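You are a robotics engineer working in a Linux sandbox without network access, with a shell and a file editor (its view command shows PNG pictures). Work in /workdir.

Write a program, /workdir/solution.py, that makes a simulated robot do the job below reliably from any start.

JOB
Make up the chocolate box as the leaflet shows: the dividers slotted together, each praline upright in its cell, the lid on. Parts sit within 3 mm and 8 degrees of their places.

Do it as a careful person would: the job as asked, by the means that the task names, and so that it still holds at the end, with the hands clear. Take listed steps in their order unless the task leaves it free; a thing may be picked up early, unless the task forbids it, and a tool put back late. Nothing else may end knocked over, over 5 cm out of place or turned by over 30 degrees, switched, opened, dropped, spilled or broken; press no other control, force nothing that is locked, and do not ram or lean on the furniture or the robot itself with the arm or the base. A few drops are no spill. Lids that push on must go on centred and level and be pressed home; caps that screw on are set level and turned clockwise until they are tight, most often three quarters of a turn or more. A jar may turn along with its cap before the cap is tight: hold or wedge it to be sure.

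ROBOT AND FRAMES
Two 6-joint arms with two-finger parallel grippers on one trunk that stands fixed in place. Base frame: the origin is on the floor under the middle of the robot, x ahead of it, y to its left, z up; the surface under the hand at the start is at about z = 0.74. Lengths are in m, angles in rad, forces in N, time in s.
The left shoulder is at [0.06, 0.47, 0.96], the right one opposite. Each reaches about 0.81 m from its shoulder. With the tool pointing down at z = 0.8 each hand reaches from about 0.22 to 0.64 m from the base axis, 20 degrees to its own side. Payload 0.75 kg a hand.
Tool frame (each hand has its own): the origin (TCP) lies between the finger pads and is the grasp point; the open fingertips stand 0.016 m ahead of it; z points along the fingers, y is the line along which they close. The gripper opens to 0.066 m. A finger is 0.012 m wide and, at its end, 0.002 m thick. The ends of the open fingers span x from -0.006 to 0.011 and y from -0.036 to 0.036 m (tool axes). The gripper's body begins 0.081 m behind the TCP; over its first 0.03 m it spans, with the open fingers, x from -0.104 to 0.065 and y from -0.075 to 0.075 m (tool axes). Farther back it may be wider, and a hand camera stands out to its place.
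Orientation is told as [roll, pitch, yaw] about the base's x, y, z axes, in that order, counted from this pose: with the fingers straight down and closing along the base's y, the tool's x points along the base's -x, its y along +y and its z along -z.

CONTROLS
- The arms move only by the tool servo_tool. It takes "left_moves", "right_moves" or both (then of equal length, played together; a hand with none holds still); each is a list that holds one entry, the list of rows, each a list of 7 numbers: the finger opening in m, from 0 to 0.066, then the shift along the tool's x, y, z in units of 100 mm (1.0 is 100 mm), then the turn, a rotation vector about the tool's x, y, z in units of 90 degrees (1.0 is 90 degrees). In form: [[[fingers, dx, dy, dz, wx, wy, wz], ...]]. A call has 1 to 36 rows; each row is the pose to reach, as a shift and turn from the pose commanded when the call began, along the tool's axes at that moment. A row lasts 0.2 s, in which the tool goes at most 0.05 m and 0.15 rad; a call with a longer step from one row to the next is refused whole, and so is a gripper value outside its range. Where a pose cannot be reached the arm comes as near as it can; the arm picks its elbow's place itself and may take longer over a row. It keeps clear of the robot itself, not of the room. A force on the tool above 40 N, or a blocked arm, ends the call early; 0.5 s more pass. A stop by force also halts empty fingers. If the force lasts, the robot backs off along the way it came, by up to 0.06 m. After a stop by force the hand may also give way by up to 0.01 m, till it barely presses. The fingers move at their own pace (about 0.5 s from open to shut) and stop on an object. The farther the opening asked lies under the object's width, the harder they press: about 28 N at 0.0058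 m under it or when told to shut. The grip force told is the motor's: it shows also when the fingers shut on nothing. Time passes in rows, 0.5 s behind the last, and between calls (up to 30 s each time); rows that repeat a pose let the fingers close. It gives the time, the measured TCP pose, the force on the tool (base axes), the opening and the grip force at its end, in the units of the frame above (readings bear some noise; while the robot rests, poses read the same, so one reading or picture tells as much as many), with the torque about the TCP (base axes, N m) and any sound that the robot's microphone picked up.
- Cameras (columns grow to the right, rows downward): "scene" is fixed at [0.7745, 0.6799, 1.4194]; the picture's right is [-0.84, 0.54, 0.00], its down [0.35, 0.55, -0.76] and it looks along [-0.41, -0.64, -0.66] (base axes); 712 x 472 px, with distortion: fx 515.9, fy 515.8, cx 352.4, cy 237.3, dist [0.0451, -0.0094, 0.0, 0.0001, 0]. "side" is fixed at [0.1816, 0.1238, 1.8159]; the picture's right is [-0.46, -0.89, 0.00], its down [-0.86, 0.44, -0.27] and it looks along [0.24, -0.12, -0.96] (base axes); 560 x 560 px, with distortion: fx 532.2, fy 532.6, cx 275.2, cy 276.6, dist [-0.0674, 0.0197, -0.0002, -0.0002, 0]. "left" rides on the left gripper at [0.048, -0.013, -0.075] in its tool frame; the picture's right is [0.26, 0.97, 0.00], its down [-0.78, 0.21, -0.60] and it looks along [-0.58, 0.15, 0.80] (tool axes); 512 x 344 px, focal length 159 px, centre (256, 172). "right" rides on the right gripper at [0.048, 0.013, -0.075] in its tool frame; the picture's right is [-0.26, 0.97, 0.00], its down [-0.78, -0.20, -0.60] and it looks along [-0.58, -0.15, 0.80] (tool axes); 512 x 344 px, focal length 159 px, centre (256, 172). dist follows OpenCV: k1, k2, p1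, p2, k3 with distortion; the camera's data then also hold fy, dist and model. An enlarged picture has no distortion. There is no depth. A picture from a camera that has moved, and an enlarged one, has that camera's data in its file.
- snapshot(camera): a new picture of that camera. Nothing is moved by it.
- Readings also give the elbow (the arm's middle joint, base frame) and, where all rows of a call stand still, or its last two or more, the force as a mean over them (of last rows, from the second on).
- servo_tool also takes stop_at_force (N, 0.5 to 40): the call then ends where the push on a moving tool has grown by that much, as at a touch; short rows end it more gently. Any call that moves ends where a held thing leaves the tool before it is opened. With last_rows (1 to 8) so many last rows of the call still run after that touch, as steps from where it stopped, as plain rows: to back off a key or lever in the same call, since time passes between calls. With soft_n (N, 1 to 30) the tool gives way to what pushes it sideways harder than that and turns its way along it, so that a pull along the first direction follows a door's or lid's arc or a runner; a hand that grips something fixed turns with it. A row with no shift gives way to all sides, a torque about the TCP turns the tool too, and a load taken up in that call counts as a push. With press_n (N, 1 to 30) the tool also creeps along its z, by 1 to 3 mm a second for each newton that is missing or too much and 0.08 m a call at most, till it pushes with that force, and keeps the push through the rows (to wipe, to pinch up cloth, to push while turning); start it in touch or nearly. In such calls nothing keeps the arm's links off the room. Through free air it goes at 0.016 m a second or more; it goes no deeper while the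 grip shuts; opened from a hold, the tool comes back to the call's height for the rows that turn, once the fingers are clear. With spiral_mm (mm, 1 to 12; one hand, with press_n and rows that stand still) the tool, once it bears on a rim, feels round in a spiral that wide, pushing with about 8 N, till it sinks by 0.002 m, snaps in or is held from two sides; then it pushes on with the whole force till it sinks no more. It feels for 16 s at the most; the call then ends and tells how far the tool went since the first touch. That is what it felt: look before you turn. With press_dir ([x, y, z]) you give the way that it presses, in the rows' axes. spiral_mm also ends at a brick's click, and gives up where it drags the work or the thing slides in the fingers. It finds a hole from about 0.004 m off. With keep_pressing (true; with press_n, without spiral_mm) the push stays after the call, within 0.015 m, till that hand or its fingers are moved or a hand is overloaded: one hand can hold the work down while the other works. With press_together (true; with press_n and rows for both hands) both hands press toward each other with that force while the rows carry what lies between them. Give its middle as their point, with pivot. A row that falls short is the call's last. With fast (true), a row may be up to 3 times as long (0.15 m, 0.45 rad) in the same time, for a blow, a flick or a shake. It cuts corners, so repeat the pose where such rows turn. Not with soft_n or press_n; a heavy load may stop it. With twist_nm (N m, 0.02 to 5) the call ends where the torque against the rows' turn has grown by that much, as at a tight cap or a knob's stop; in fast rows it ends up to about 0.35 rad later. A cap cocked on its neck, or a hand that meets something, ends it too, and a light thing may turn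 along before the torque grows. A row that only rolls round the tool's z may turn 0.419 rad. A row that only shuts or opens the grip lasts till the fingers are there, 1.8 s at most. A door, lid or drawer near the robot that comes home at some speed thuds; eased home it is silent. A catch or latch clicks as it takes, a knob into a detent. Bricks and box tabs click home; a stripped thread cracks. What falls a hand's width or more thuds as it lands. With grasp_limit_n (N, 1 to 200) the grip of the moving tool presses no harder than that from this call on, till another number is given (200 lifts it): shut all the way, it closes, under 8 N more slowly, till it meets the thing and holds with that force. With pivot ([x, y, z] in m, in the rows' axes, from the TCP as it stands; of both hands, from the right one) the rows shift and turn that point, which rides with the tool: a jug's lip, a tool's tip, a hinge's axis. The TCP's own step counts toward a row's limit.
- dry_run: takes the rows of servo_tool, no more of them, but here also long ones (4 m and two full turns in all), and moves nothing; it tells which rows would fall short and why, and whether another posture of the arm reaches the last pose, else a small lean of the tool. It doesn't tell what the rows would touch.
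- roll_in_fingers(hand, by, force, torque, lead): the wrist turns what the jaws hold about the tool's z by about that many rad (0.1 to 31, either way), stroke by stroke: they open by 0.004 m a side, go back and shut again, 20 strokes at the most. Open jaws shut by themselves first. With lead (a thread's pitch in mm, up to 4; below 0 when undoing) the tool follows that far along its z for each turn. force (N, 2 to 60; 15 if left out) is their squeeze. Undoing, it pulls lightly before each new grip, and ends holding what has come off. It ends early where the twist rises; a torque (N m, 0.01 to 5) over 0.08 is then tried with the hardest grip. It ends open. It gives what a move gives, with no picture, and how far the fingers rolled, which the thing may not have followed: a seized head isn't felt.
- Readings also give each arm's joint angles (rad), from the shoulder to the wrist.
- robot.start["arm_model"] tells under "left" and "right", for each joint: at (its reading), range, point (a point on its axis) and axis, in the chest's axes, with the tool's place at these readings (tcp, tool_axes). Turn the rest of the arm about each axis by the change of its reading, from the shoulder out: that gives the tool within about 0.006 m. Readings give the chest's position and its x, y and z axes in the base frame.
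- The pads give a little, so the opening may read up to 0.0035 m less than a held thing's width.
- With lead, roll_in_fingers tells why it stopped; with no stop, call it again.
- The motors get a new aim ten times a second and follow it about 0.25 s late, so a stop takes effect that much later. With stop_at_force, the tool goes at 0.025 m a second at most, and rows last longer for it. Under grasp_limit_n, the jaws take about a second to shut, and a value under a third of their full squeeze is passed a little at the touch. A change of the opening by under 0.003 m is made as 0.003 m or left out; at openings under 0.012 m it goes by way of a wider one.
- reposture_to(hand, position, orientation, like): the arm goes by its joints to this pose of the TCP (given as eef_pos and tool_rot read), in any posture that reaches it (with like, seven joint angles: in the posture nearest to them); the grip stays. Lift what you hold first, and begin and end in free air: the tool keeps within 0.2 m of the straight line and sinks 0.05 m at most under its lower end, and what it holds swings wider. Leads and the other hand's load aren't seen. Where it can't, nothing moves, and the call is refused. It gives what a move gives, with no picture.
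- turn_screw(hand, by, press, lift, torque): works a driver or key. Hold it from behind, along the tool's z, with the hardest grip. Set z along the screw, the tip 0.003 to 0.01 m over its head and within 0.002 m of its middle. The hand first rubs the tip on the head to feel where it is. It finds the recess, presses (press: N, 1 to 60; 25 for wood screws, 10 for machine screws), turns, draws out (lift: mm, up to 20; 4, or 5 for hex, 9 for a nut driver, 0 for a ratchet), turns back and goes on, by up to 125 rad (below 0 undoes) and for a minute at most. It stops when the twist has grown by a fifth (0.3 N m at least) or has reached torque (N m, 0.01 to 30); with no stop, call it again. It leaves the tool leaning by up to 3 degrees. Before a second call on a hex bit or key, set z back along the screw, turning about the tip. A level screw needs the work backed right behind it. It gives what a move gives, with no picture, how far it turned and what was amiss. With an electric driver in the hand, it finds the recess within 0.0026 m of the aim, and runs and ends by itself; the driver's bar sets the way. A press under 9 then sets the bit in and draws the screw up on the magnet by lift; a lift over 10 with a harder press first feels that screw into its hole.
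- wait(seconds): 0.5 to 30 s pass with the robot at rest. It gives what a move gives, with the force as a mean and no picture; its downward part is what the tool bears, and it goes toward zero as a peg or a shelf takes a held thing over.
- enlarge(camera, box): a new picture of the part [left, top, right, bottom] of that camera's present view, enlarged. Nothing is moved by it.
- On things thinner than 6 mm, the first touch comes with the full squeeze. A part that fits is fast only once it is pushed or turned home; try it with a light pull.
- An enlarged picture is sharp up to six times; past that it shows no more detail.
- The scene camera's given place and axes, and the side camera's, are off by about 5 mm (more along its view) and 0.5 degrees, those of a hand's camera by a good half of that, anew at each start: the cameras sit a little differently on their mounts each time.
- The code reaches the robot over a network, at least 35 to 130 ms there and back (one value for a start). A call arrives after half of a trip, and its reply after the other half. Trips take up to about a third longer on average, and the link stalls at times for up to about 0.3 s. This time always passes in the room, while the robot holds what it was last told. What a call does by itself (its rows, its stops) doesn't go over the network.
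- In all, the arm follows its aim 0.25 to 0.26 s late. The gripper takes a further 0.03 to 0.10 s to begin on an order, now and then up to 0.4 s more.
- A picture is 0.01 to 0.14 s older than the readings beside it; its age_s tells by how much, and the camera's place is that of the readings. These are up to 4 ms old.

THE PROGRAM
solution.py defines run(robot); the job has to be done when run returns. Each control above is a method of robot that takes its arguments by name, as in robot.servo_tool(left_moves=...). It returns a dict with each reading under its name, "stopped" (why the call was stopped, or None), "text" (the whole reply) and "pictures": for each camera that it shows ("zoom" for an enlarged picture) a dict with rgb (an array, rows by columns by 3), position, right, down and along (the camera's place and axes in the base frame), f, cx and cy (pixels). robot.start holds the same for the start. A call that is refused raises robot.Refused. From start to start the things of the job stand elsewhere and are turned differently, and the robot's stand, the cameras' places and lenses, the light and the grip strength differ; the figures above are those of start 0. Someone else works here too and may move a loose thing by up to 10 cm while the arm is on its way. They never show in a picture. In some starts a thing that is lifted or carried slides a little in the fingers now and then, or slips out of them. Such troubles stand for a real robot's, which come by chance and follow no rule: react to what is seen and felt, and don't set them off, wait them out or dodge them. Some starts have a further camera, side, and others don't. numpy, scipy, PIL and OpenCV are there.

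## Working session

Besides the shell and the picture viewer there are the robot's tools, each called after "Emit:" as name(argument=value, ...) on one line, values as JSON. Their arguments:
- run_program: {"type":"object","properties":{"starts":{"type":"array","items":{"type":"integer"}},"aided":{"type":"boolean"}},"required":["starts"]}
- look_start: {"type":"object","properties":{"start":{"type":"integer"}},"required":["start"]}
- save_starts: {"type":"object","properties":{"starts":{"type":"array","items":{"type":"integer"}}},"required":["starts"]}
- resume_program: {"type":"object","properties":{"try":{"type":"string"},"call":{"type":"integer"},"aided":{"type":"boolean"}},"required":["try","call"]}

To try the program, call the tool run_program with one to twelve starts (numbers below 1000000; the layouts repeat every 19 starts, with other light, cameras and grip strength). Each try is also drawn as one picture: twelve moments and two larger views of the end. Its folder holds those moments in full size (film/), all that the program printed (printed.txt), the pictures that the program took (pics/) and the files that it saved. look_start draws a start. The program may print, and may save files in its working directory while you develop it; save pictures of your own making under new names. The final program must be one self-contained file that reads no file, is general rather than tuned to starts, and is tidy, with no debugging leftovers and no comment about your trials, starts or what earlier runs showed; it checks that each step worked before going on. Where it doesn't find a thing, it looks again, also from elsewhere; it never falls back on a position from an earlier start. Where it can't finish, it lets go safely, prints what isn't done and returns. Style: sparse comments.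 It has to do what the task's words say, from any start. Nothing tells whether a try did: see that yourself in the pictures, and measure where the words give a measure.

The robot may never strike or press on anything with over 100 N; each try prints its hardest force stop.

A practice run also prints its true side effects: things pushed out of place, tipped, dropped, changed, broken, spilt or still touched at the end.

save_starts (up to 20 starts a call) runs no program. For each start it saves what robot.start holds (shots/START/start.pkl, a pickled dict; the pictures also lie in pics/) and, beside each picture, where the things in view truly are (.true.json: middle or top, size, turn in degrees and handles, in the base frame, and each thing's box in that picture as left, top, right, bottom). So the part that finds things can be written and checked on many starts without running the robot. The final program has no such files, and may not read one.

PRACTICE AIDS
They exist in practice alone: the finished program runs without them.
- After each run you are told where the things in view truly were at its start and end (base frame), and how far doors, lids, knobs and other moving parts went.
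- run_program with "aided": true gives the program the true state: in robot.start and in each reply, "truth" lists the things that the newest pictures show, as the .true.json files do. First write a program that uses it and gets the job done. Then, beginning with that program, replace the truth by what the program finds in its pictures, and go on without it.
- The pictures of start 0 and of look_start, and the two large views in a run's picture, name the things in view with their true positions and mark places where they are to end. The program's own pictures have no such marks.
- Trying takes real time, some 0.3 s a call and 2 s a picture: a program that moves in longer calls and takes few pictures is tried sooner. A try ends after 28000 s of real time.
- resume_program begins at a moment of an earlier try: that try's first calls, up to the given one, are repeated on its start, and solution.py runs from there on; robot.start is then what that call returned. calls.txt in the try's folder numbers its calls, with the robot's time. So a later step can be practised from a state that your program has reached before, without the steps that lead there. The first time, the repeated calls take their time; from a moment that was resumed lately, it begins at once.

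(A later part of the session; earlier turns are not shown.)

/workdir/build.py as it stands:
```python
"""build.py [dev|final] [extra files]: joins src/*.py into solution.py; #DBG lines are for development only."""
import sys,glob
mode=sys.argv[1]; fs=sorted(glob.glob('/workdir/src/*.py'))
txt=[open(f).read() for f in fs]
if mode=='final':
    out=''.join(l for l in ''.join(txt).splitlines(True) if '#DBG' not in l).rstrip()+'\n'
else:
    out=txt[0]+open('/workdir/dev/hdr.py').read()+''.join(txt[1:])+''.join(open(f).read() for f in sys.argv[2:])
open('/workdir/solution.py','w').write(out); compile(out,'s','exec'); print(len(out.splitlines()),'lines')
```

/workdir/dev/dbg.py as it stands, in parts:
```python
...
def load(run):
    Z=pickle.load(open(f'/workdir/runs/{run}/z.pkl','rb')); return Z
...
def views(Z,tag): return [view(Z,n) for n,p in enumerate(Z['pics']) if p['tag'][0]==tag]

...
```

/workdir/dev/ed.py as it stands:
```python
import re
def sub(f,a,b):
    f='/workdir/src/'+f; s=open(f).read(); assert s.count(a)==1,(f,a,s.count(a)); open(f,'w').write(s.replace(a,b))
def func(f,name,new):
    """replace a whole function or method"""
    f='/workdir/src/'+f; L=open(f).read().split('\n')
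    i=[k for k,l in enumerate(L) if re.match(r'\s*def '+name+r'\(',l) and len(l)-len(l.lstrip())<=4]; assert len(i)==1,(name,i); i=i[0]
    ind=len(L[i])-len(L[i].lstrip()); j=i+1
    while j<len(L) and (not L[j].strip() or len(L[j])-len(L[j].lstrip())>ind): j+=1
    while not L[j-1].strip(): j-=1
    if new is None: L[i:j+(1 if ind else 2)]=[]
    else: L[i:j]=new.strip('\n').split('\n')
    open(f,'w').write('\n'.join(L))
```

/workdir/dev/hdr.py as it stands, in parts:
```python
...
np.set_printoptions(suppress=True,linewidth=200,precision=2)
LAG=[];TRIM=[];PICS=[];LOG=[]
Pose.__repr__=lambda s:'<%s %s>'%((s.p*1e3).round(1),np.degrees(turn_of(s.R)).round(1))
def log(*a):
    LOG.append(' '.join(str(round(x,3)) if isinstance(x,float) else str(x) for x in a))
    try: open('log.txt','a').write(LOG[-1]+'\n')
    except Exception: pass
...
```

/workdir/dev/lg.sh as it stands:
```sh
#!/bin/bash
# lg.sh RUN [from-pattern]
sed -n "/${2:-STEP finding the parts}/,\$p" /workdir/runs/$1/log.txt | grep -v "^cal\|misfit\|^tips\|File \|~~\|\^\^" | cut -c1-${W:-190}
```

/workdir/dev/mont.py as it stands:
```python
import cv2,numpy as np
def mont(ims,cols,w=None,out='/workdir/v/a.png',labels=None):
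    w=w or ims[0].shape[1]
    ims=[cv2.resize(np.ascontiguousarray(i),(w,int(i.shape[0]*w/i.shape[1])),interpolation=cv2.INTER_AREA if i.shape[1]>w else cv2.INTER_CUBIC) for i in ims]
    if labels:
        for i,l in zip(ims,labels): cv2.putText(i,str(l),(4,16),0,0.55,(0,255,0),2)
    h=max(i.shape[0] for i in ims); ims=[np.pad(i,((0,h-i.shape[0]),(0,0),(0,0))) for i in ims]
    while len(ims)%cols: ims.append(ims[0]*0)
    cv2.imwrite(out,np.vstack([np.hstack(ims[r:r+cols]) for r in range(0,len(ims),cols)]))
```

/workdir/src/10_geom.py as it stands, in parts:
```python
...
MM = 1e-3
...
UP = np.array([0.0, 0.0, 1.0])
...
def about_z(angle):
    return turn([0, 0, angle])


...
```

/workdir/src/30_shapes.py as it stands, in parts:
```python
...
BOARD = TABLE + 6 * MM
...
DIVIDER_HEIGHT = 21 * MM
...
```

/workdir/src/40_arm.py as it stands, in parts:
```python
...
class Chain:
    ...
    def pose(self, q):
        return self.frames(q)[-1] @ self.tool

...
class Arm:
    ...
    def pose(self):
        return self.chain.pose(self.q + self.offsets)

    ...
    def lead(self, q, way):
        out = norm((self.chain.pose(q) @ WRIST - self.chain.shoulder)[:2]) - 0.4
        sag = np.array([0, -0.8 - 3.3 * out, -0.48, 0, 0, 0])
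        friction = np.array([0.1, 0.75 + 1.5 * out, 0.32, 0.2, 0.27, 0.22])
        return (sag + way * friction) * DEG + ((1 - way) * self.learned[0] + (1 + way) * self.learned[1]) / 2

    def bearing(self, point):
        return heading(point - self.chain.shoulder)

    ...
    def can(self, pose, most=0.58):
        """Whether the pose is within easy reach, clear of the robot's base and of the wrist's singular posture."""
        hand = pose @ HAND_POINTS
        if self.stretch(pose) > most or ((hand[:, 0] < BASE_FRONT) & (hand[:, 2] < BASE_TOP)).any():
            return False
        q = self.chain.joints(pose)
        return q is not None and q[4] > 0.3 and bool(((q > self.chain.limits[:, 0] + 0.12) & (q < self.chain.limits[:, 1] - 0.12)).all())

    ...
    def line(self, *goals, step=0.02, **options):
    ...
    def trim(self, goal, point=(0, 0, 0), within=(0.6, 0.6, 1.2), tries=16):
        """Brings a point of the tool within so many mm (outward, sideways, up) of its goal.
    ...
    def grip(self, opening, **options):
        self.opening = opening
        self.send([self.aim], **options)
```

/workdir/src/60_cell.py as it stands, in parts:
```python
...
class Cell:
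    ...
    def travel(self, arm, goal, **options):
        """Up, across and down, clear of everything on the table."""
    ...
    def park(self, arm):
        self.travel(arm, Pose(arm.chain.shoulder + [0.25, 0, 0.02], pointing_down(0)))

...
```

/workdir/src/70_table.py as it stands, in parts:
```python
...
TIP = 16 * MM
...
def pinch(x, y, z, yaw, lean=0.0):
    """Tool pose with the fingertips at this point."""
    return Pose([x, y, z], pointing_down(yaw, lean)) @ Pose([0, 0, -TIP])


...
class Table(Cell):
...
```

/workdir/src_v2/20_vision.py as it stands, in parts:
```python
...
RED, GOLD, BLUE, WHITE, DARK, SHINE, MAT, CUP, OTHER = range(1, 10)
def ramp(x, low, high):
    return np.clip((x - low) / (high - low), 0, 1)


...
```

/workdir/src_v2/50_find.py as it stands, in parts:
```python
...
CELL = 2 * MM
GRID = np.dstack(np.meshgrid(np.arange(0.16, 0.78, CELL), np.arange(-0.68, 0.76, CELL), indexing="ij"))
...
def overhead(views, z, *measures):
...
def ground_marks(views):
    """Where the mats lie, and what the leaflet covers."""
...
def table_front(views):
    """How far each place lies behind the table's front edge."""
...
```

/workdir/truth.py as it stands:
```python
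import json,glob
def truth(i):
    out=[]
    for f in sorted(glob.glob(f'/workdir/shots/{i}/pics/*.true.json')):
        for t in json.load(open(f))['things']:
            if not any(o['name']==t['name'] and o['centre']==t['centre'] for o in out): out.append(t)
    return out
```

View /workdir/v/a.png

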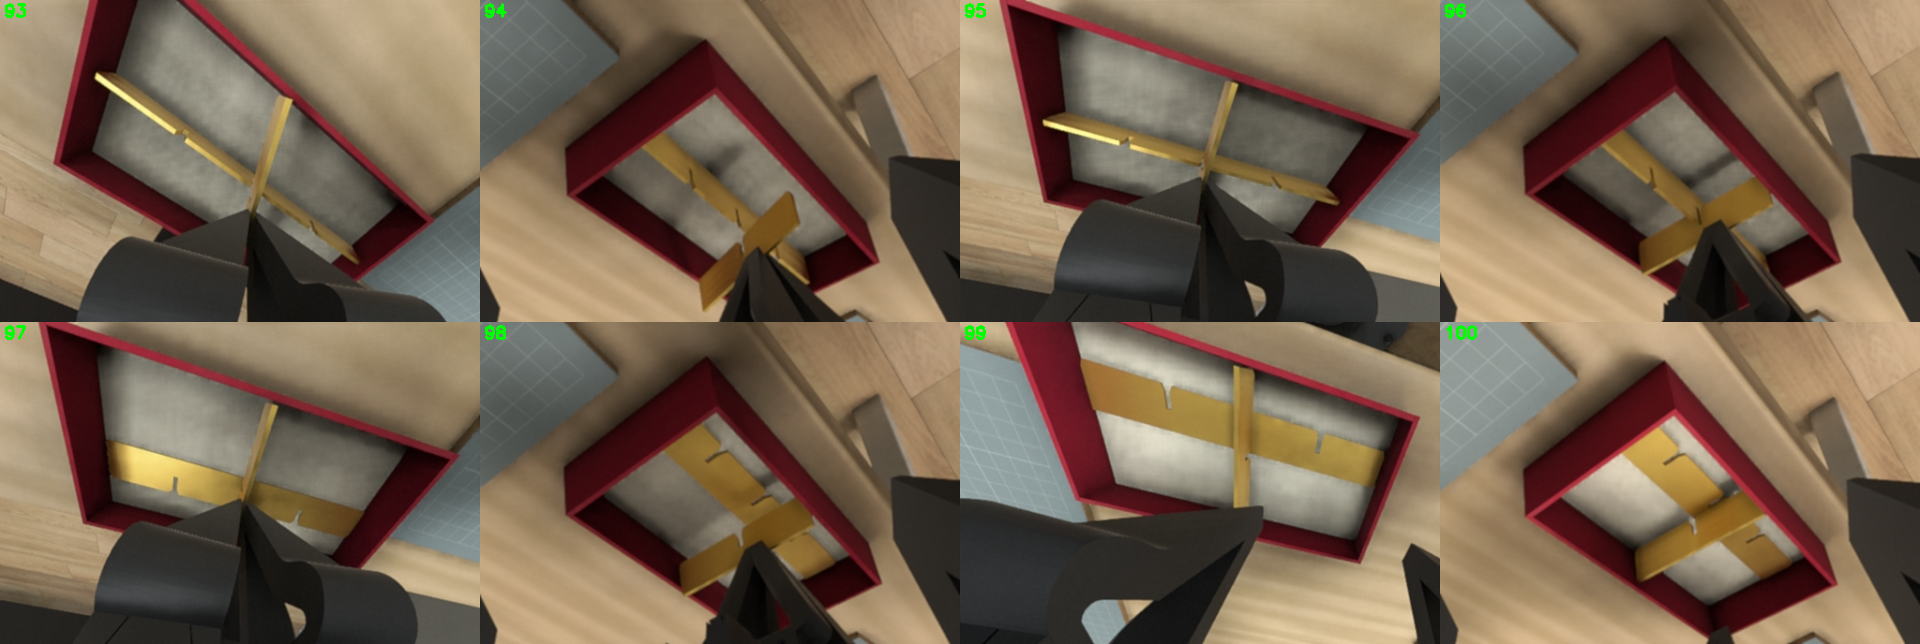

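```bash
cd /workdir && W=230 dev/lg.sh 020_start41 | head -12; echo; W=200 dev/lg.sh 020_start45 | head -30; cd dev; cat > t41.py <<'E'
from dbg import *
Z=load('020_start41'); V=[v for v in views(Z,'finding the parts') if v.pose.p[1]>-0.05]
gold,mat=overhead(V,BOARD+DIVIDER_HEIGHT-MM,GOLD,MAT)
rgb=np.dstack(overhead(V,BOARD+DIVIDER_HEIGHT-MM,*[lambda r,k=k:r[...,k] for k in (2,1,0)]))
c=lambda a:cv2.resize(a[60:260,420:660].astype(np.uint8),None,fx=3,fy=3,interpolation=cv2.INTER_NEAREST)
g=lambda a:np.dstack([a*255]*3)
cv2.imwrite('/workdir/v/a.png',np.hstack([c(rgb),c(g(ramp(gold,.04,.2)))]))
E
python3 t41.py
```

```text
STEP finding the parts
div [(0.5, [506, 374]), (0.5, [434, 364])]
div [(0.99, [442, 326]), (0.91, [506, 340]), (0.84, [496, 456]), (0.79, [572, 390]), (0.46, [440, 286])]
stock 0.254 <[361.8 387.8 748.2] [-0.3 -0.1 94.6]> [[], [<[443.9 325.2 746. ] [ 0.  -0.  95.6]>, <[508.7 339.4 745. ] [ 0.   0.  94.3]>, <[499.4 458.8 745.3] [ 0.  -0.  94.5]>]] [[0.332, -0.06], [0.564, -0.236], [0.496, -0.26], [0
STEP bringing the box within reach
examine [54, 55] [332. -60. 754.] 3 [332.61 -59.27 756.73] 0 0.86 0.67
examine [56, 57] [ 564. -236.  754.] 3 [ 564.54 -237.22  755.68] 1 0.91 0.65
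examine [58, 59] [ 496. -260.  754.] 2 [ 495.78 -260.18  755.85] 6 1.01 0.61
examine [60, 61] [ 372. -324.  754.] 1 [ 372.92 -322.43  755.06] 6 0.98 0.77
examine [62, 63] [ 416. -236.  754.] 2 [ 415.34 -235.68  755.72] 6 1.01 0.58
examine [64, 65] [468. -22. 754.] 4 [469.48 -21.56 749.78] 179 0.94 0.84
examine [66, 67] [ 400. -106.  754.] 4 [ 397.91 -106.51  756.46] 2 0.87 0.63

STEP finding the parts
div [(0.96, [562, 396]), (0.53, [490, 388])]
div [(1.0, [426, 350]), (0.89, [492, 356]), (0.87, [490, 476]), (0.42, [486, 314]), (0.41, [420, 390])]
stock 0.252 <[326.9 502.  746.5] [-3.7 -1.3 87.4]> [[<[564.5 398.9 746.2] [-0.   0.  89.9]>], [<[428.7 349.9 746.1] [ 0.  -0.  91.1]>, <[495.7 358.7 744.9] [-0.   0.  90.4]>, <[491.8 476.6 745.7] [-0.
STEP bringing the box within reach
examine [52, 53] [ 306. -136.  754.] 2 [ 305.03 -134.77  757.34] 2 0.93 0.79
examine [54, 55] [ 406. -152.  754.] 3 [ 405.78 -150.51  757.32] 3 0.86 0.65
examine [56, 57] [488. -92. 754.] 1 [488.01 -91.4  757.24] 3 0.97 0.78
examine [58, 59] [ 462. -218.  754.] 1 [ 462.18 -217.71  757.05] 2 0.92 0.87
examine [60, 61] [562. -92. 754.] 4 [558.95 -94.03 757.92] 4 0.72 0.65
examine [62, 63] [ 520. -240.  754.] 4 [ 519.44 -241.13  757.22] 1 0.8 0.68
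examine [64, 65] [ 260. -124.  754.] 4 [ 262.78 -131.33  739.12] 30 0.39 0.03
examine [66, 67] [258. -62. 754.] 4 [268.18 -43.53 708.5 ] 11 -0.22 0.02
SHORTFALL ["right hand out of reach, approached as far as the arm can: row 13 (row 13: the arm would meet the robot's body; short by 0.006 m and 0.105 rad)"]
STOP right None [ 7.7 -1.9 -1.5] 193.7 <[ 228.8 -533.7  843.2] [ 73.4 149.9 -18.2]>
Traceback (most recent call last):
<run_path>.Stopped: the right arm was stopped: out of reach
```

View /workdir/v/a.png

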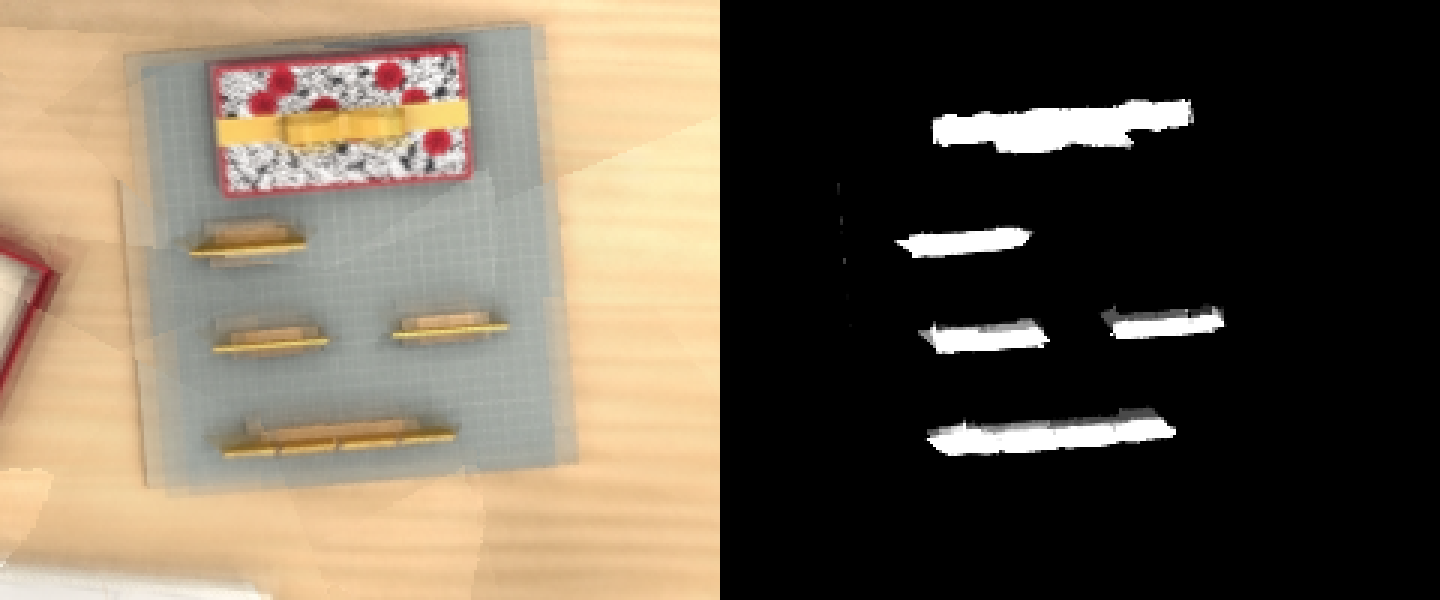

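```bash
cd /workdir/dev; cat > t41.py <<'E'
from dbg import *
Z=load('020_start41'); A=views(Z,'finding the parts'); print(len(A))
mats,leaf=ground_marks(A); front=table_front(A)
rgb=np.dstack(overhead(A,BOARD,*[lambda r,k=k:r[...,k] for k in (2,1,0)]))
im=rgb.copy(); im[leaf>0,2]=255; im[leaf>0,1]*=.5; im[mats,0]=255; im[front<0]*=.5
cv2.imwrite('/workdir/v/a.png',np.vstack([rgb,im]).astype(np.uint8).repeat(2,0).repeat(2,1)[::1])
E
python3 t41.py; grep -n "^div\|Trouble" ../runs/020_start41/log.txt | cut -c1-150
```

```text
16
54:div [(0.5, [506, 374]), (0.5, [434, 364])]
55:div [(0.99, [442, 326]), (0.91, [506, 340]), (0.84, [496, 456]), (0.79, [572, 390]), (0.46, [440, 286])]
74:div [(0.5, [562, 428]), (0.5, [566, 370])]
75:div [(0.5, [560, 428]), (0.5, [564, 370])]
76:div [(0.5, [560, 428]), (0.5, [564, 370])]
77:div [(0.5, [566, 430]), (0.5, [574, 370])]
89:    raise Trouble("a divider is not found")
90:<run_path>.Trouble: a divider is not found
```

View /workdir/v/a.png

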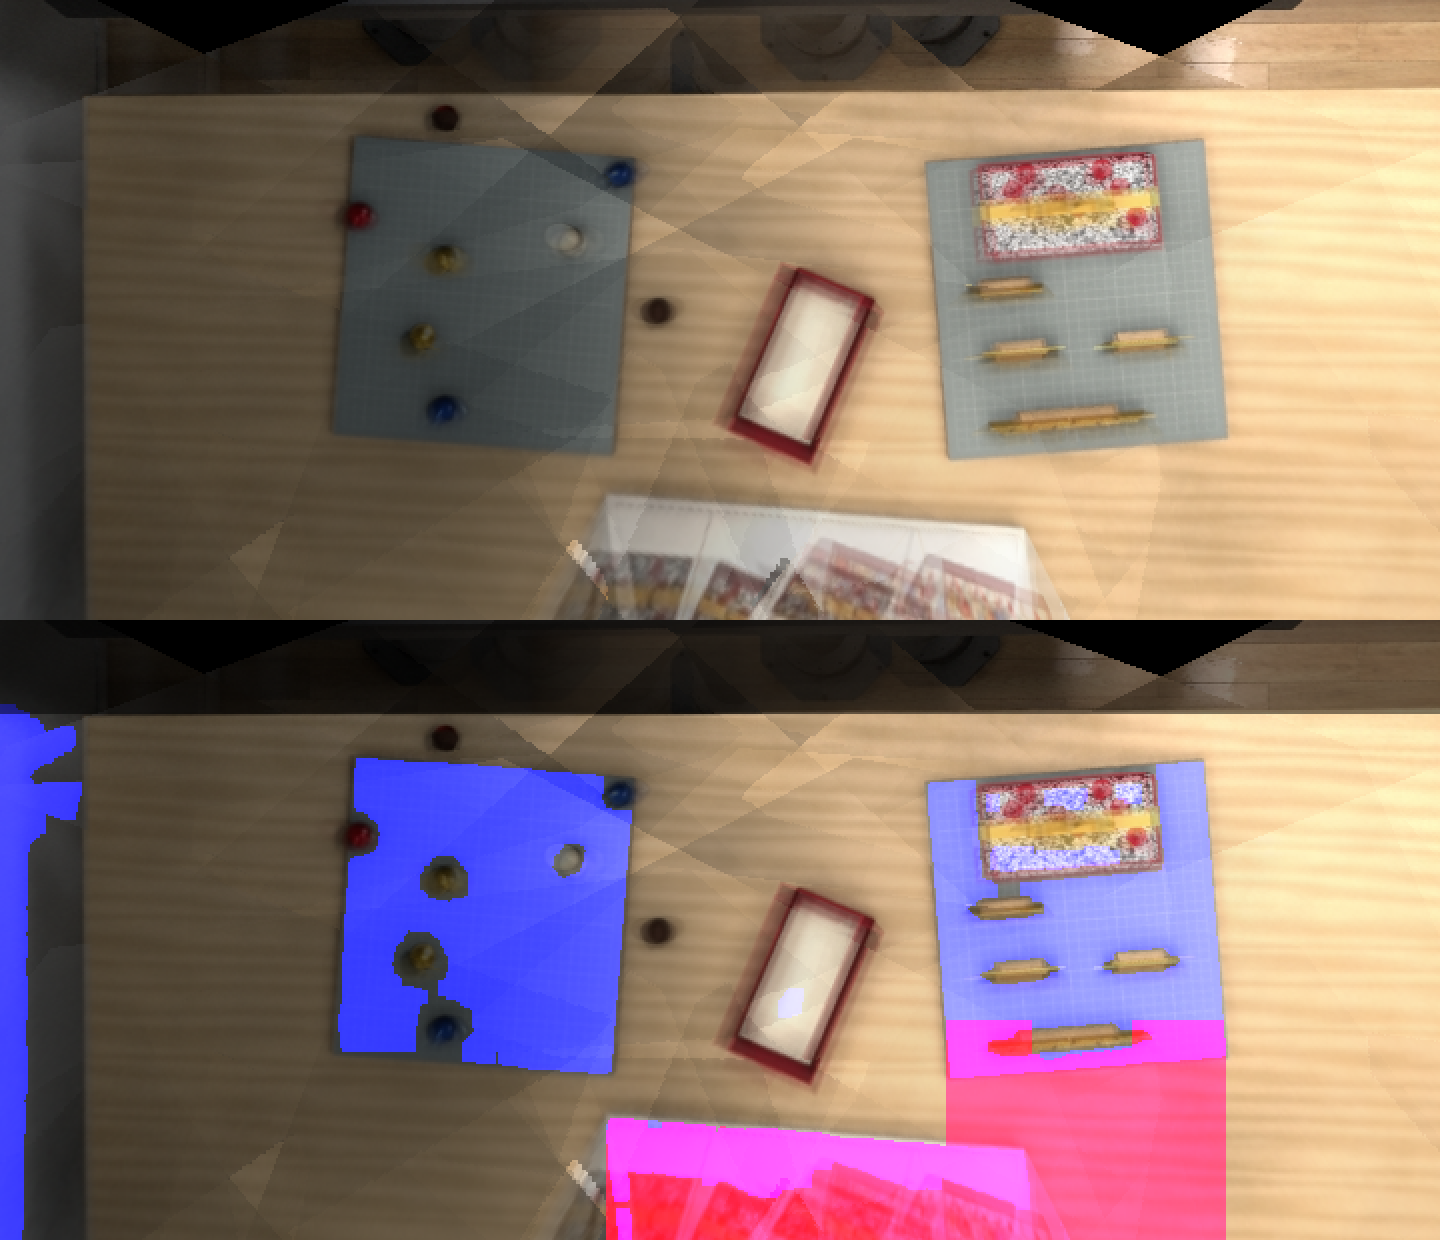

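```bash
cd /workdir/dev; cp -r ../src ../src_v3; cat > e1.py <<'E'
from ed import *
func('50_find.py','ground_marks','''
def ground_marks(views):
    """Where the mats lie, and what the leaflet covers."""
    grey, light = overhead(views, BOARD, MAT, lambda rgb: rgb[..., 1])
    wood = ((grey < 0.1) & (light > 30) & (GRID[..., 0] > 0.35)).astype(np.float32)
    light = light * cv2.GaussianBlur(wood, (0, 0), 35) / (cv2.GaussianBlur(wood * light, (0, 0), 35) + 1e-6)
    paper = cv2.morphologyEx(((grey > 0.5) & (light > 0.97)).astype(np.uint8), cv2.MORPH_OPEN, np.ones((3, 3)))
    _, labels, sizes, _ = cv2.connectedComponentsWithStats(paper * (GRID[..., 0] > 0.56))
    leaflet = (labels > 0) & (sizes[labels, cv2.CC_STAT_WIDTH] * CELL > 0.15)
    GM[:]=[grey,light]  #DBG
    return cv2.morphologyEx((grey > 0.5).astype(np.uint8), cv2.MORPH_OPEN, np.ones((7, 7))) > 0, np.maximum.accumulate(leaflet)
''')
E
python3 e1.py; sed -i 's/^LAG=\[\];TRIM=\[\];PICS=\[\]/GM=[];LAG=[];TRIM=[];PICS=[]/' dbg.py hdr.py
cat > t41.py <<'E'
from dbg import *
import os,collections
ims=[];labs=[];seen=set()
for r in sorted(os.listdir('/workdir/runs'))[::-1]:
    st=r.split('start')[1]
    if st in seen or not os.path.exists(f'/workdir/runs/{r}/z.pkl'): continue
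    Z=load(r); c=collections.Counter(p['tag'][0] for p in Z['pics'])
    t=[k for k in c if k in('finding the parts','stock','survey')]
    if not t or c[t[0]]<14: continue
    seen.add(st); A=views(Z,t[0])[:16]
    mats,leaf=ground_marks(A); grey,light=GM
    m=(grey>.5)&(abs(GRID[...,0]-.45)<.13)&(abs(GRID[...,1])<.55)
    print(r,'mat',np.percentile(light[m&(GRID[...,1]>.2)],[50,80]),np.percentile(light[m&(GRID[...,1]<0)],[50,90]),'paper',np.percentile(light[(grey>.5)&(GRID[...,0]>.68)&(abs(GRID[...,1]-.1)<.3)],[25,50,75]))
    rgb=np.dstack(overhead(A,BOARD,*[lambda r,k=k:r[...,k] for k in (2,1,0)])); rgb[leaf>0,2]=255; rgb[leaf>0,1]*=.5
    ims.append(rgb.astype(np.uint8)[100:]);labs.append(r)
mont(ims,4,w=400,labels=labs)
E
python3 t41.py
```

```text
020_start50 mat [0.9 1. ] [0.89 1.01] paper [1.26 1.38 1.44]
020_start48 mat [0.86 0.95] [0.9  0.98] paper [1.12 1.27 1.35]
020_start45 mat [0.91 0.99] [0.88 0.92] paper [1.3  1.46 1.5 ]
020_start43 mat [0.92 0.99] [0.88 0.99] paper [1.03 1.22 1.47]
020_start41 mat [0.88 0.94] [0.84 1.04] paper [1.28 1.35 1.46]
020_start19 mat [0.86 0.91] [0.9  0.98] paper [1.07 1.3  1.39]
019_start26 mat [0.91 0.98] [0.88 0.92] paper [0.86 1.18 1.36]
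019_start21 mat [0.86 0.97] [0.94 1.  ] paper [1.22 1.41 1.74]
018_start24 mat [0.88 0.95] [0.88 0.97] paper [1.01 1.24 1.46]
016_start31 mat [0.88 0.97] [0.88 0.97] paper [1.19 1.3  1.38]
016_start25 mat [0.88 0.98] [0.91 0.95] paper [1.3  1.36 1.42]
016_start23 mat [0.89 0.97] [0.89 0.96] paper [0.97 1.13 1.3 ]
016_start22 mat [0.88 0.94] [0.87 1.01] paper [1.34 1.4  1.59]
015_start40 mat [0.87 0.95] [0.95 1.03] paper [1.05 1.19 1.4 ]
015_start39 mat [0.95 1.03] [0.88 0.93] paper [1.11 1.25 1.33]
009_start30 mat [0.88 0.96] [0.91 0.99] paper [1.22 1.35 1.47]
009_start27 mat [0.88 0.97] [0.9  0.99] paper [0.98 1.19 1.31]Traceback (most recent call last):
  File "/workdir/dev/t41.py", line 7, in <module>
    Z=load(r); c=collections.Counter(p['tag'][0] for p in Z['pics'])
                                                          ~^^^^^^^^
KeyError: 'pics'
```

View /workdir/v/a.png

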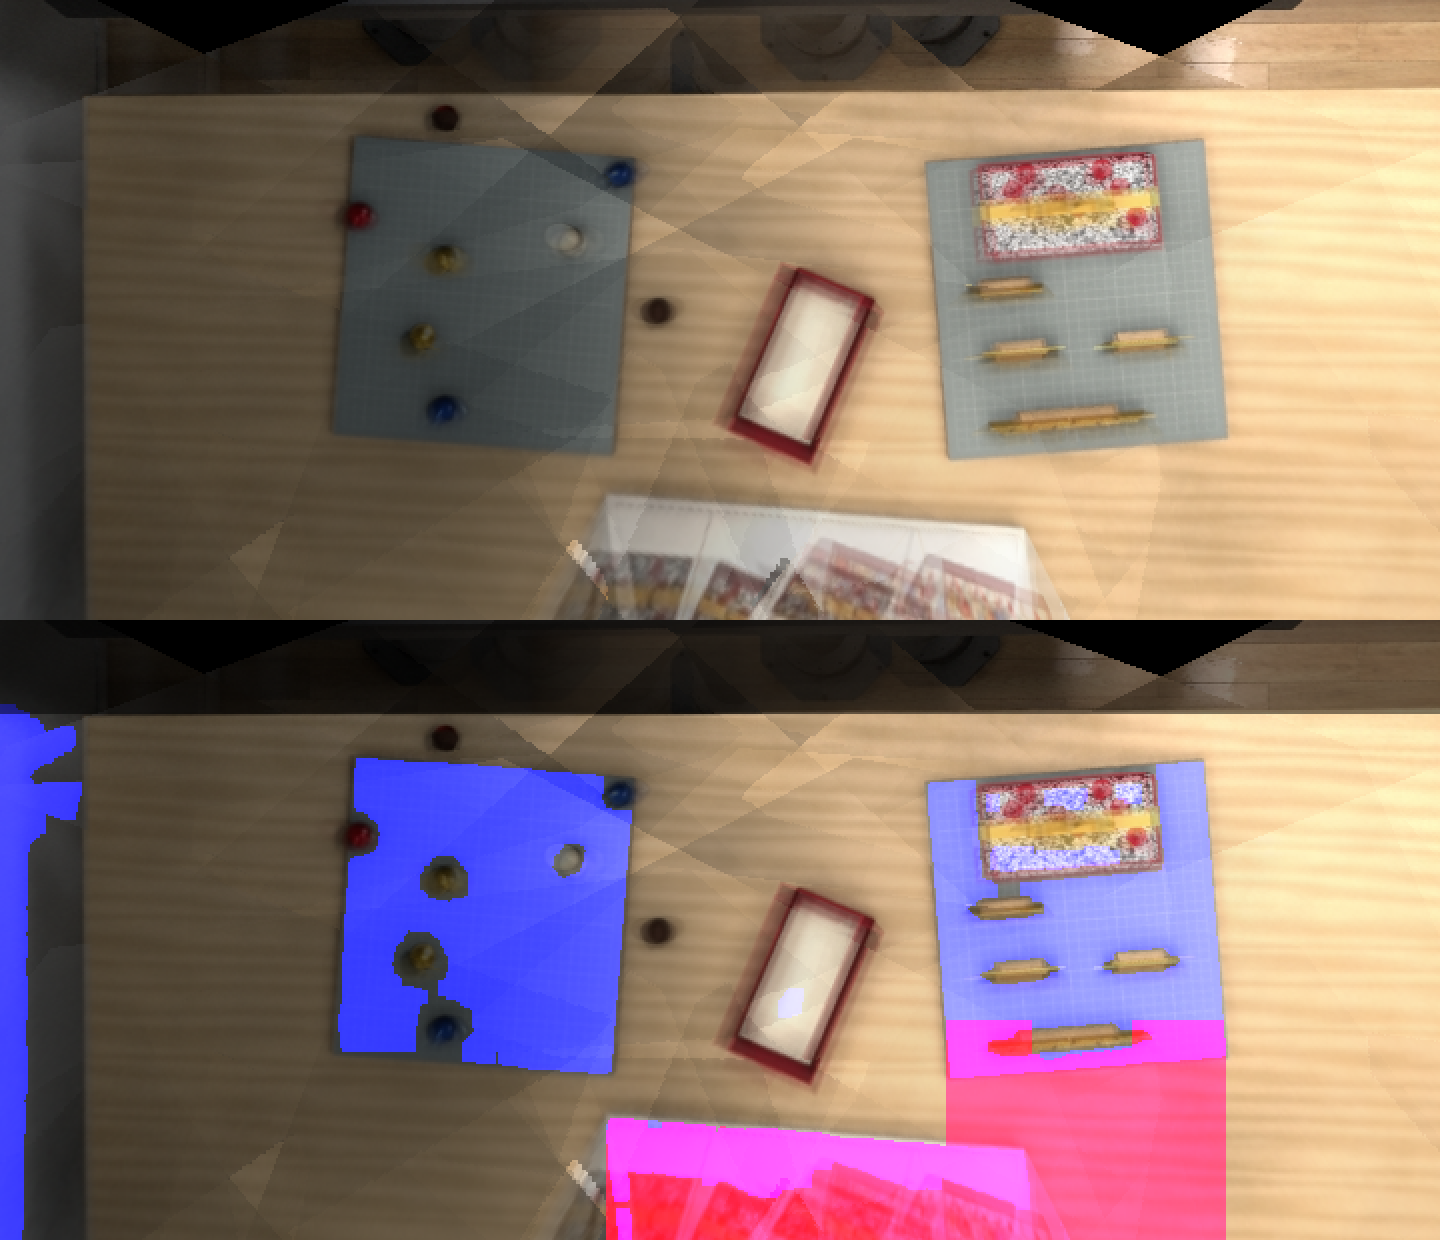

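```bash
cd /workdir/dev; python3 - <<'E'
from ed import *
sub('50_find.py','light > 0.97','light > 1.08')
sub('50_find.py','''    leaflet = (labels > 0) & (sizes[labels, cv2.CC_STAT_WIDTH] * CELL > 0.15)
''','''    leaflet = (labels > 0) & (sizes[labels, cv2.CC_STAT_WIDTH] * CELL > 0.15) & np.isin(labels, labels[GRID[..., 0] > 0.68])
''')
E
sed -i "s/Z=load(r); c=/Z=load(r)\n    if 'pics' not in Z: continue\n    c=/; s/^    print(r,'mat'.*//" t41.py; python3 t41.py
```

```text
(no output)
```

View /workdir/v/a.png

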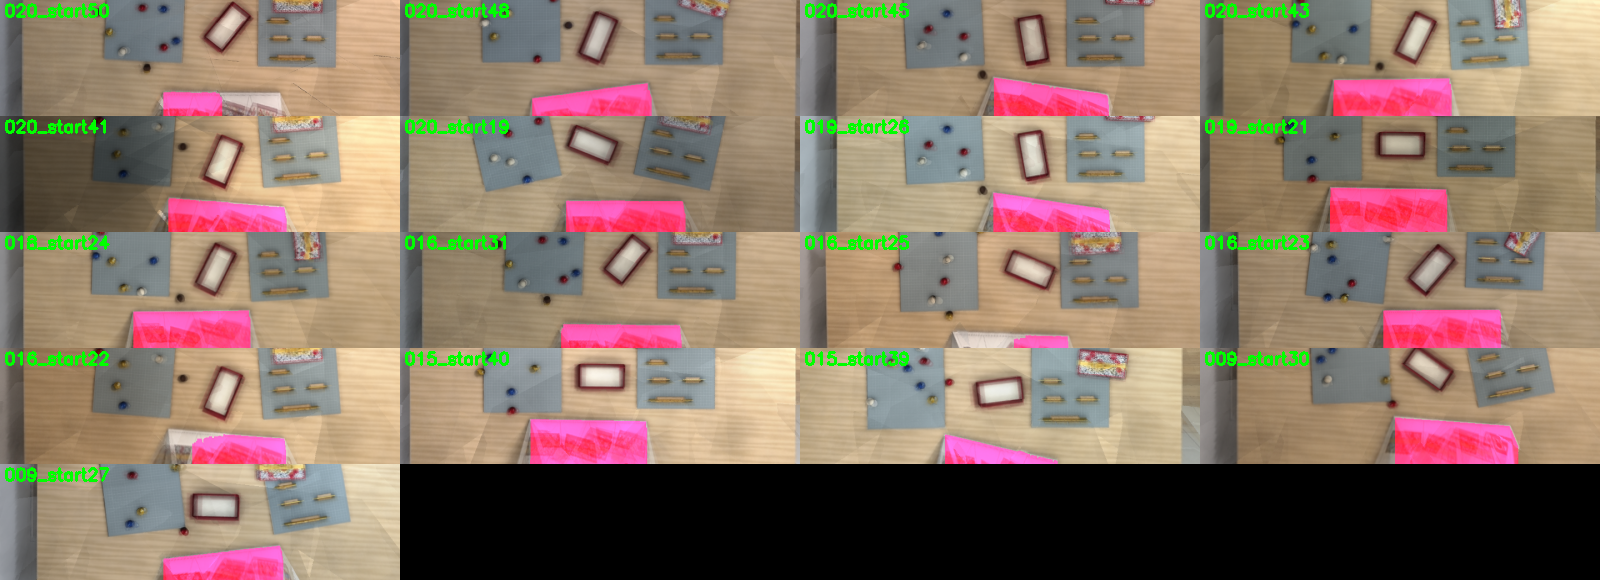

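```bash
cd /workdir/dev; python3 - <<'E'
from ed import *
func('50_find.py','ground_marks','''
def ground_marks(views):
    """Where the mats lie, and what the leaflet covers: it is lighter and less yellow than the wood around it."""
    grey, green, blue = overhead(views, BOARD, MAT, lambda rgb: rgb[..., 1], lambda rgb: rgb[..., 2])
    wood = ((grey < 0.1) & (green > 30) & (GRID[..., 0] > 0.35)).astype(np.float32)
    green, blue = (light * cv2.GaussianBlur(wood, (0, 0), 35) / (cv2.GaussianBlur(wood * light, (0, 0), 35) + 1e-6) for light in (green, blue))
    paper = cv2.morphologyEx(((green > 1.08) & (blue > 1.1 * green)).astype(np.uint8), cv2.MORPH_OPEN, np.ones((3, 3)))
    _, labels, sizes, _ = cv2.connectedComponentsWithStats(paper * (GRID[..., 0] > 0.56))
    leaflet = (labels > 0) & (sizes[labels, cv2.CC_STAT_WIDTH] * CELL > 0.15) & np.isin(labels, labels[GRID[..., 0] > 0.68])
    return cv2.morphologyEx((grey > 0.5).astype(np.uint8), cv2.MORPH_OPEN, np.ones((7, 7))) > 0, np.maximum.accumulate(leaflet)
''')
E
sed -i "s/; grey,light=GM//; /^    m=(grey/d" t41.py; python3 t41.py
```

```text
(no output)
```

View /workdir/v/a.png

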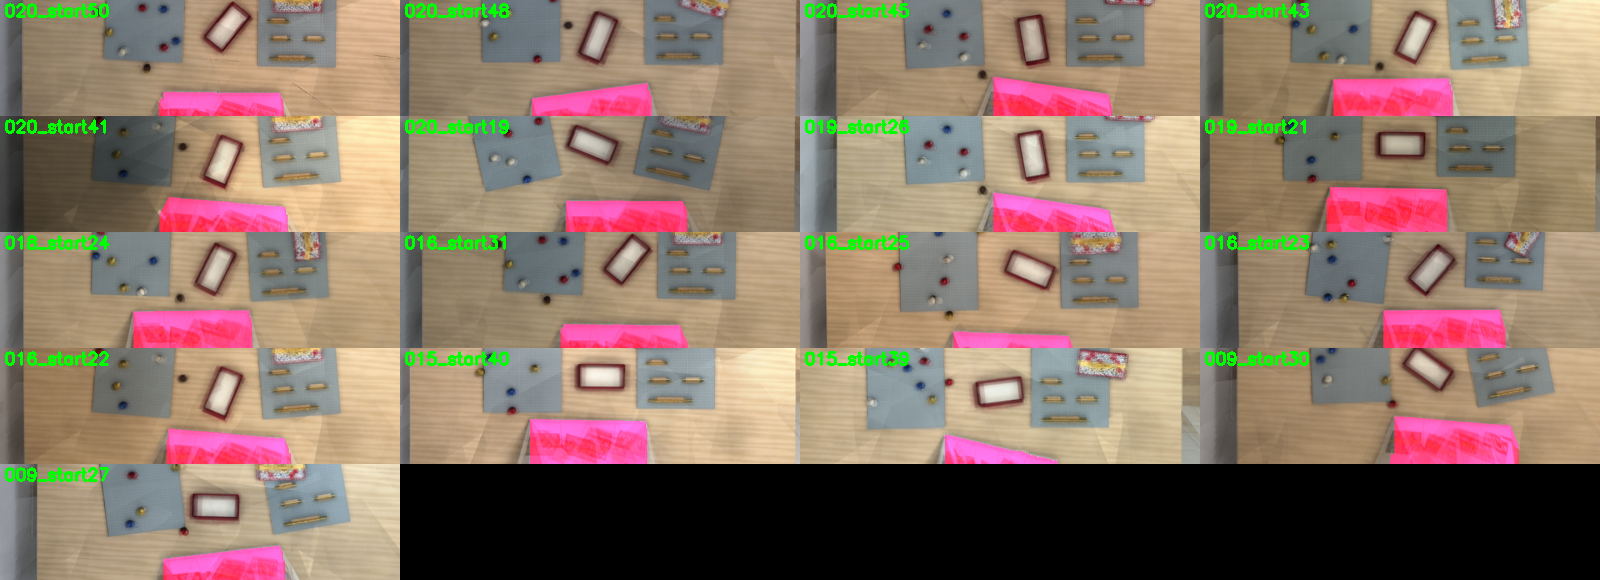

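```bash
cd /workdir/dev; cat > x7.py <<'E'

def run(robot):
    T=Table(robot); rng=np.random.default_rng(1)
    for a in T.arms: T.park(a)
    for a in T.arms:
        for rep in range(8):
            p=np.array([0.31,0.04,0.835])+np.r_[rng.uniform(-.03,.04),rng.uniform(-.05,.05),0]
            lean=0 if a is T.left else rng.uniform(.1,.35)
            g=pinch(*p,a.bearing(p)+rng.uniform(-1,1),lean)
            if not a.can(g,.595): continue
            tip=np.array([0,0,TIP]); Rb=about_z(a.bearing(p))
            m=lambda G:((a.pose@tip-G@tip)@Rb*1e3).round(1)
            for mode in (0,1):
                a.opening=.024
                T.travel(a,g+UP*.03); a.line(g+UP*.001,step=.004); a.trim(g,tip,(.6,.6,1.2)); b=a.pose
                if mode: a.way=np.zeros(6); a.aim=a.q+a.lead(a.q,a.way)
                a.grip(.0272); log('HOLD',a.side,mode,*m(b))
                a.line(g+UP*.012); a.line(g+UP*.001,step=.004); a.trim(g,tip,(.6,.6,1.2))
                if mode==0:
                    a.line(g+UP*-.005,step=.003); log('DOWN',a.side,0,*m(g+UP*-.005))
                else:
                    send=a.send; rec=[]
                    def s2(*x,**k): send(*x,**k); rec.append(m(g))
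                    a.send=s2
                    a.trim(g+UP*-.002,tip,(.6,.6,.7)); n=len(rec); a.trim(g+UP*-.0055,tip,(.7,.7,1)); a.send=send
                    log('STEPS',a.side,[r.tolist() for r in rec[:n]],'|',[r.tolist() for r in rec[n:]])
        T.park(a)
E
cd ..; python3 build.py dev dev/x7.py
```

```text
2056 lines
```

Emit:
run_program(starts=[21,22], aided=true)

```text
start 21: the program ran to its end; ended at 798 s after 906 calls; force stops 0; side effects: none; picture: runs/021_start21/film.png
truly, at the start (base frame, m): chocolate box middle [0.465, 0.044, 0.755], turned -91.0 degrees; long divider middle [0.55, 0.292, 0.756], turned -90.0 degrees; short divider middle [0.48, 0.372, 0.756], turned -90.0 degrees; short divider middle [0.479, 0.252, 0.756], turned -90.0 degrees; short divider middle [0.414, 0.243, 0.756], turned -90.0 degrees; red praline middle [0.318, -0.335, 0.756], turned 123.0 degrees; gold praline middle [0.449, -0.388, 0.753], turned -113.0 degrees; blue praline middle [0.52, -0.281, 0.757], turned -40.0 degrees; white praline middle [0.332, -0.274, 0.756], turned 103.0 degrees; blue praline middle [0.396, -0.355, 0.757], turned -33.0 degrees; white praline middle [0.313, -0.232, 0.756], turned -174.0 degrees; gold praline middle [0.435, -0.196, 0.756], turned -34.0 degrees; red praline middle [0.586, -0.277, 0.756], turned 94.0 degrees; chocolate box lid middle [0.312, 0.249, 0.764], turned 93.0 degrees; chocolate box parts board middle [0.448, -0.24, 0.743], turned -90.0 degrees; chocolate box leaflet middle [0.722, -0.006, 0.873], turned -91.0 degrees
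truly, at the end (base frame, m): chocolate box middle [0.465, 0.044, 0.755], turned -91.0 degrees; long divider middle [0.55, 0.292, 0.756], turned -90.0 degrees; short divider middle [0.48, 0.372, 0.756], turned -90.0 degrees; short divider middle [0.479, 0.252, 0.756], turned -90.0 degrees; short divider middle [0.414, 0.243, 0.756], turned -90.0 degrees; red praline middle [0.318, -0.335, 0.756], turned 123.0 degrees; gold praline middle [0.449, -0.388, 0.753], turned -113.0 degrees; blue praline middle [0.52, -0.281, 0.757], turned -40.0 degrees; white praline middle [0.332, -0.274, 0.756], turned 103.0 degrees; blue praline middle [0.396, -0.355, 0.757], turned -33.0 degrees; white praline middle [0.313, -0.232, 0.756], turned -174.0 degrees; gold praline middle [0.435, -0.196, 0.756], turned -34.0 degrees; red praline middle [0.586, -0.277, 0.756], turned 94.0 degrees; chocolate box lid middle [0.312, 0.249, 0.764], turned 93.0 degrees; chocolate box parts board middle [0.435, 0.313, 0.746], turned -90.0 degrees; chocolate box parts board middle [0.448, -0.24, 0.743], turned -90.0 degrees

start 22: the program ran to its end; ended at 774 s after 865 calls; force stops 0; side effects: none; picture: runs/021_start22/film.png
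truly, at the start (base frame, m): chocolate box middle [0.515, 0.122, 0.755], turned 157.0 degrees; long divider middle [0.574, 0.383, 0.756], turned -86.0 degrees; short divider middle [0.498, 0.457, 0.756], turned -86.0 degrees; short divider middle [0.507, 0.338, 0.756], turned -86.0 degrees; short divider middle [0.443, 0.323, 0.756], turned -86.0 degrees; red praline middle [0.27, -0.236, 0.751], turned 93.0 degrees; gold praline middle [0.491, -0.261, 0.756], turned 99.0 degrees; blue praline middle [0.329, -0.06, 0.757], turned -133.0 degrees; white praline middle [0.466, -0.023, 0.75], turned -46.0 degrees; blue praline middle [0.56, -0.239, 0.757], turned 115.0 degrees; white praline middle [0.394, -0.108, 0.756], turned 106.0 degrees; gold praline middle [0.41, -0.236, 0.756], turned -143.0 degrees; red praline middle [0.367, -0.323, 0.756], turned 58.0 degrees; chocolate box lid middle [0.36, 0.387, 0.765], turned -86.0 degrees; chocolate box parts board middle [0.451, -0.198, 0.743], turned -95.0 degrees
truly, at the end (base frame, m): chocolate box middle [0.515, 0.122, 0.755], turned 157.0 degrees; long divider middle [0.574, 0.383, 0.756], turned -86.0 degrees; short divider middle [0.498, 0.457, 0.756], turned -86.0 degrees; short divider middle [0.507, 0.338, 0.756], turned -86.0 degrees; short divider middle [0.443, 0.323, 0.756], turned -86.0 degrees; red praline middle [0.27, -0.236, 0.751], turned 93.0 degrees; gold praline middle [0.491, -0.261, 0.756], turned 99.0 degrees; blue praline middle [0.329, -0.06, 0.757], turned -133.0 degrees; white praline middle [0.466, -0.023, 0.75], turned -46.0 degrees; blue praline middle [0.56, -0.239, 0.757], turned 115.0 degrees; white praline middle [0.394, -0.108, 0.756], turned 106.0 degrees; gold praline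 middle [0.41, -0.236, 0.756], turned -143.0 degrees; red praline middle [0.367, -0.323, 0.756], turned 58.0 degrees; chocolate box lid middle [0.36, 0.387, 0.765], turned -86.0 degrees; chocolate box parts board middle [0.458, 0.394, 0.746], turned -86.0 degrees; chocolate box parts board middle [0.451, -0.198, 0.743], turned -95.0 degrees
```

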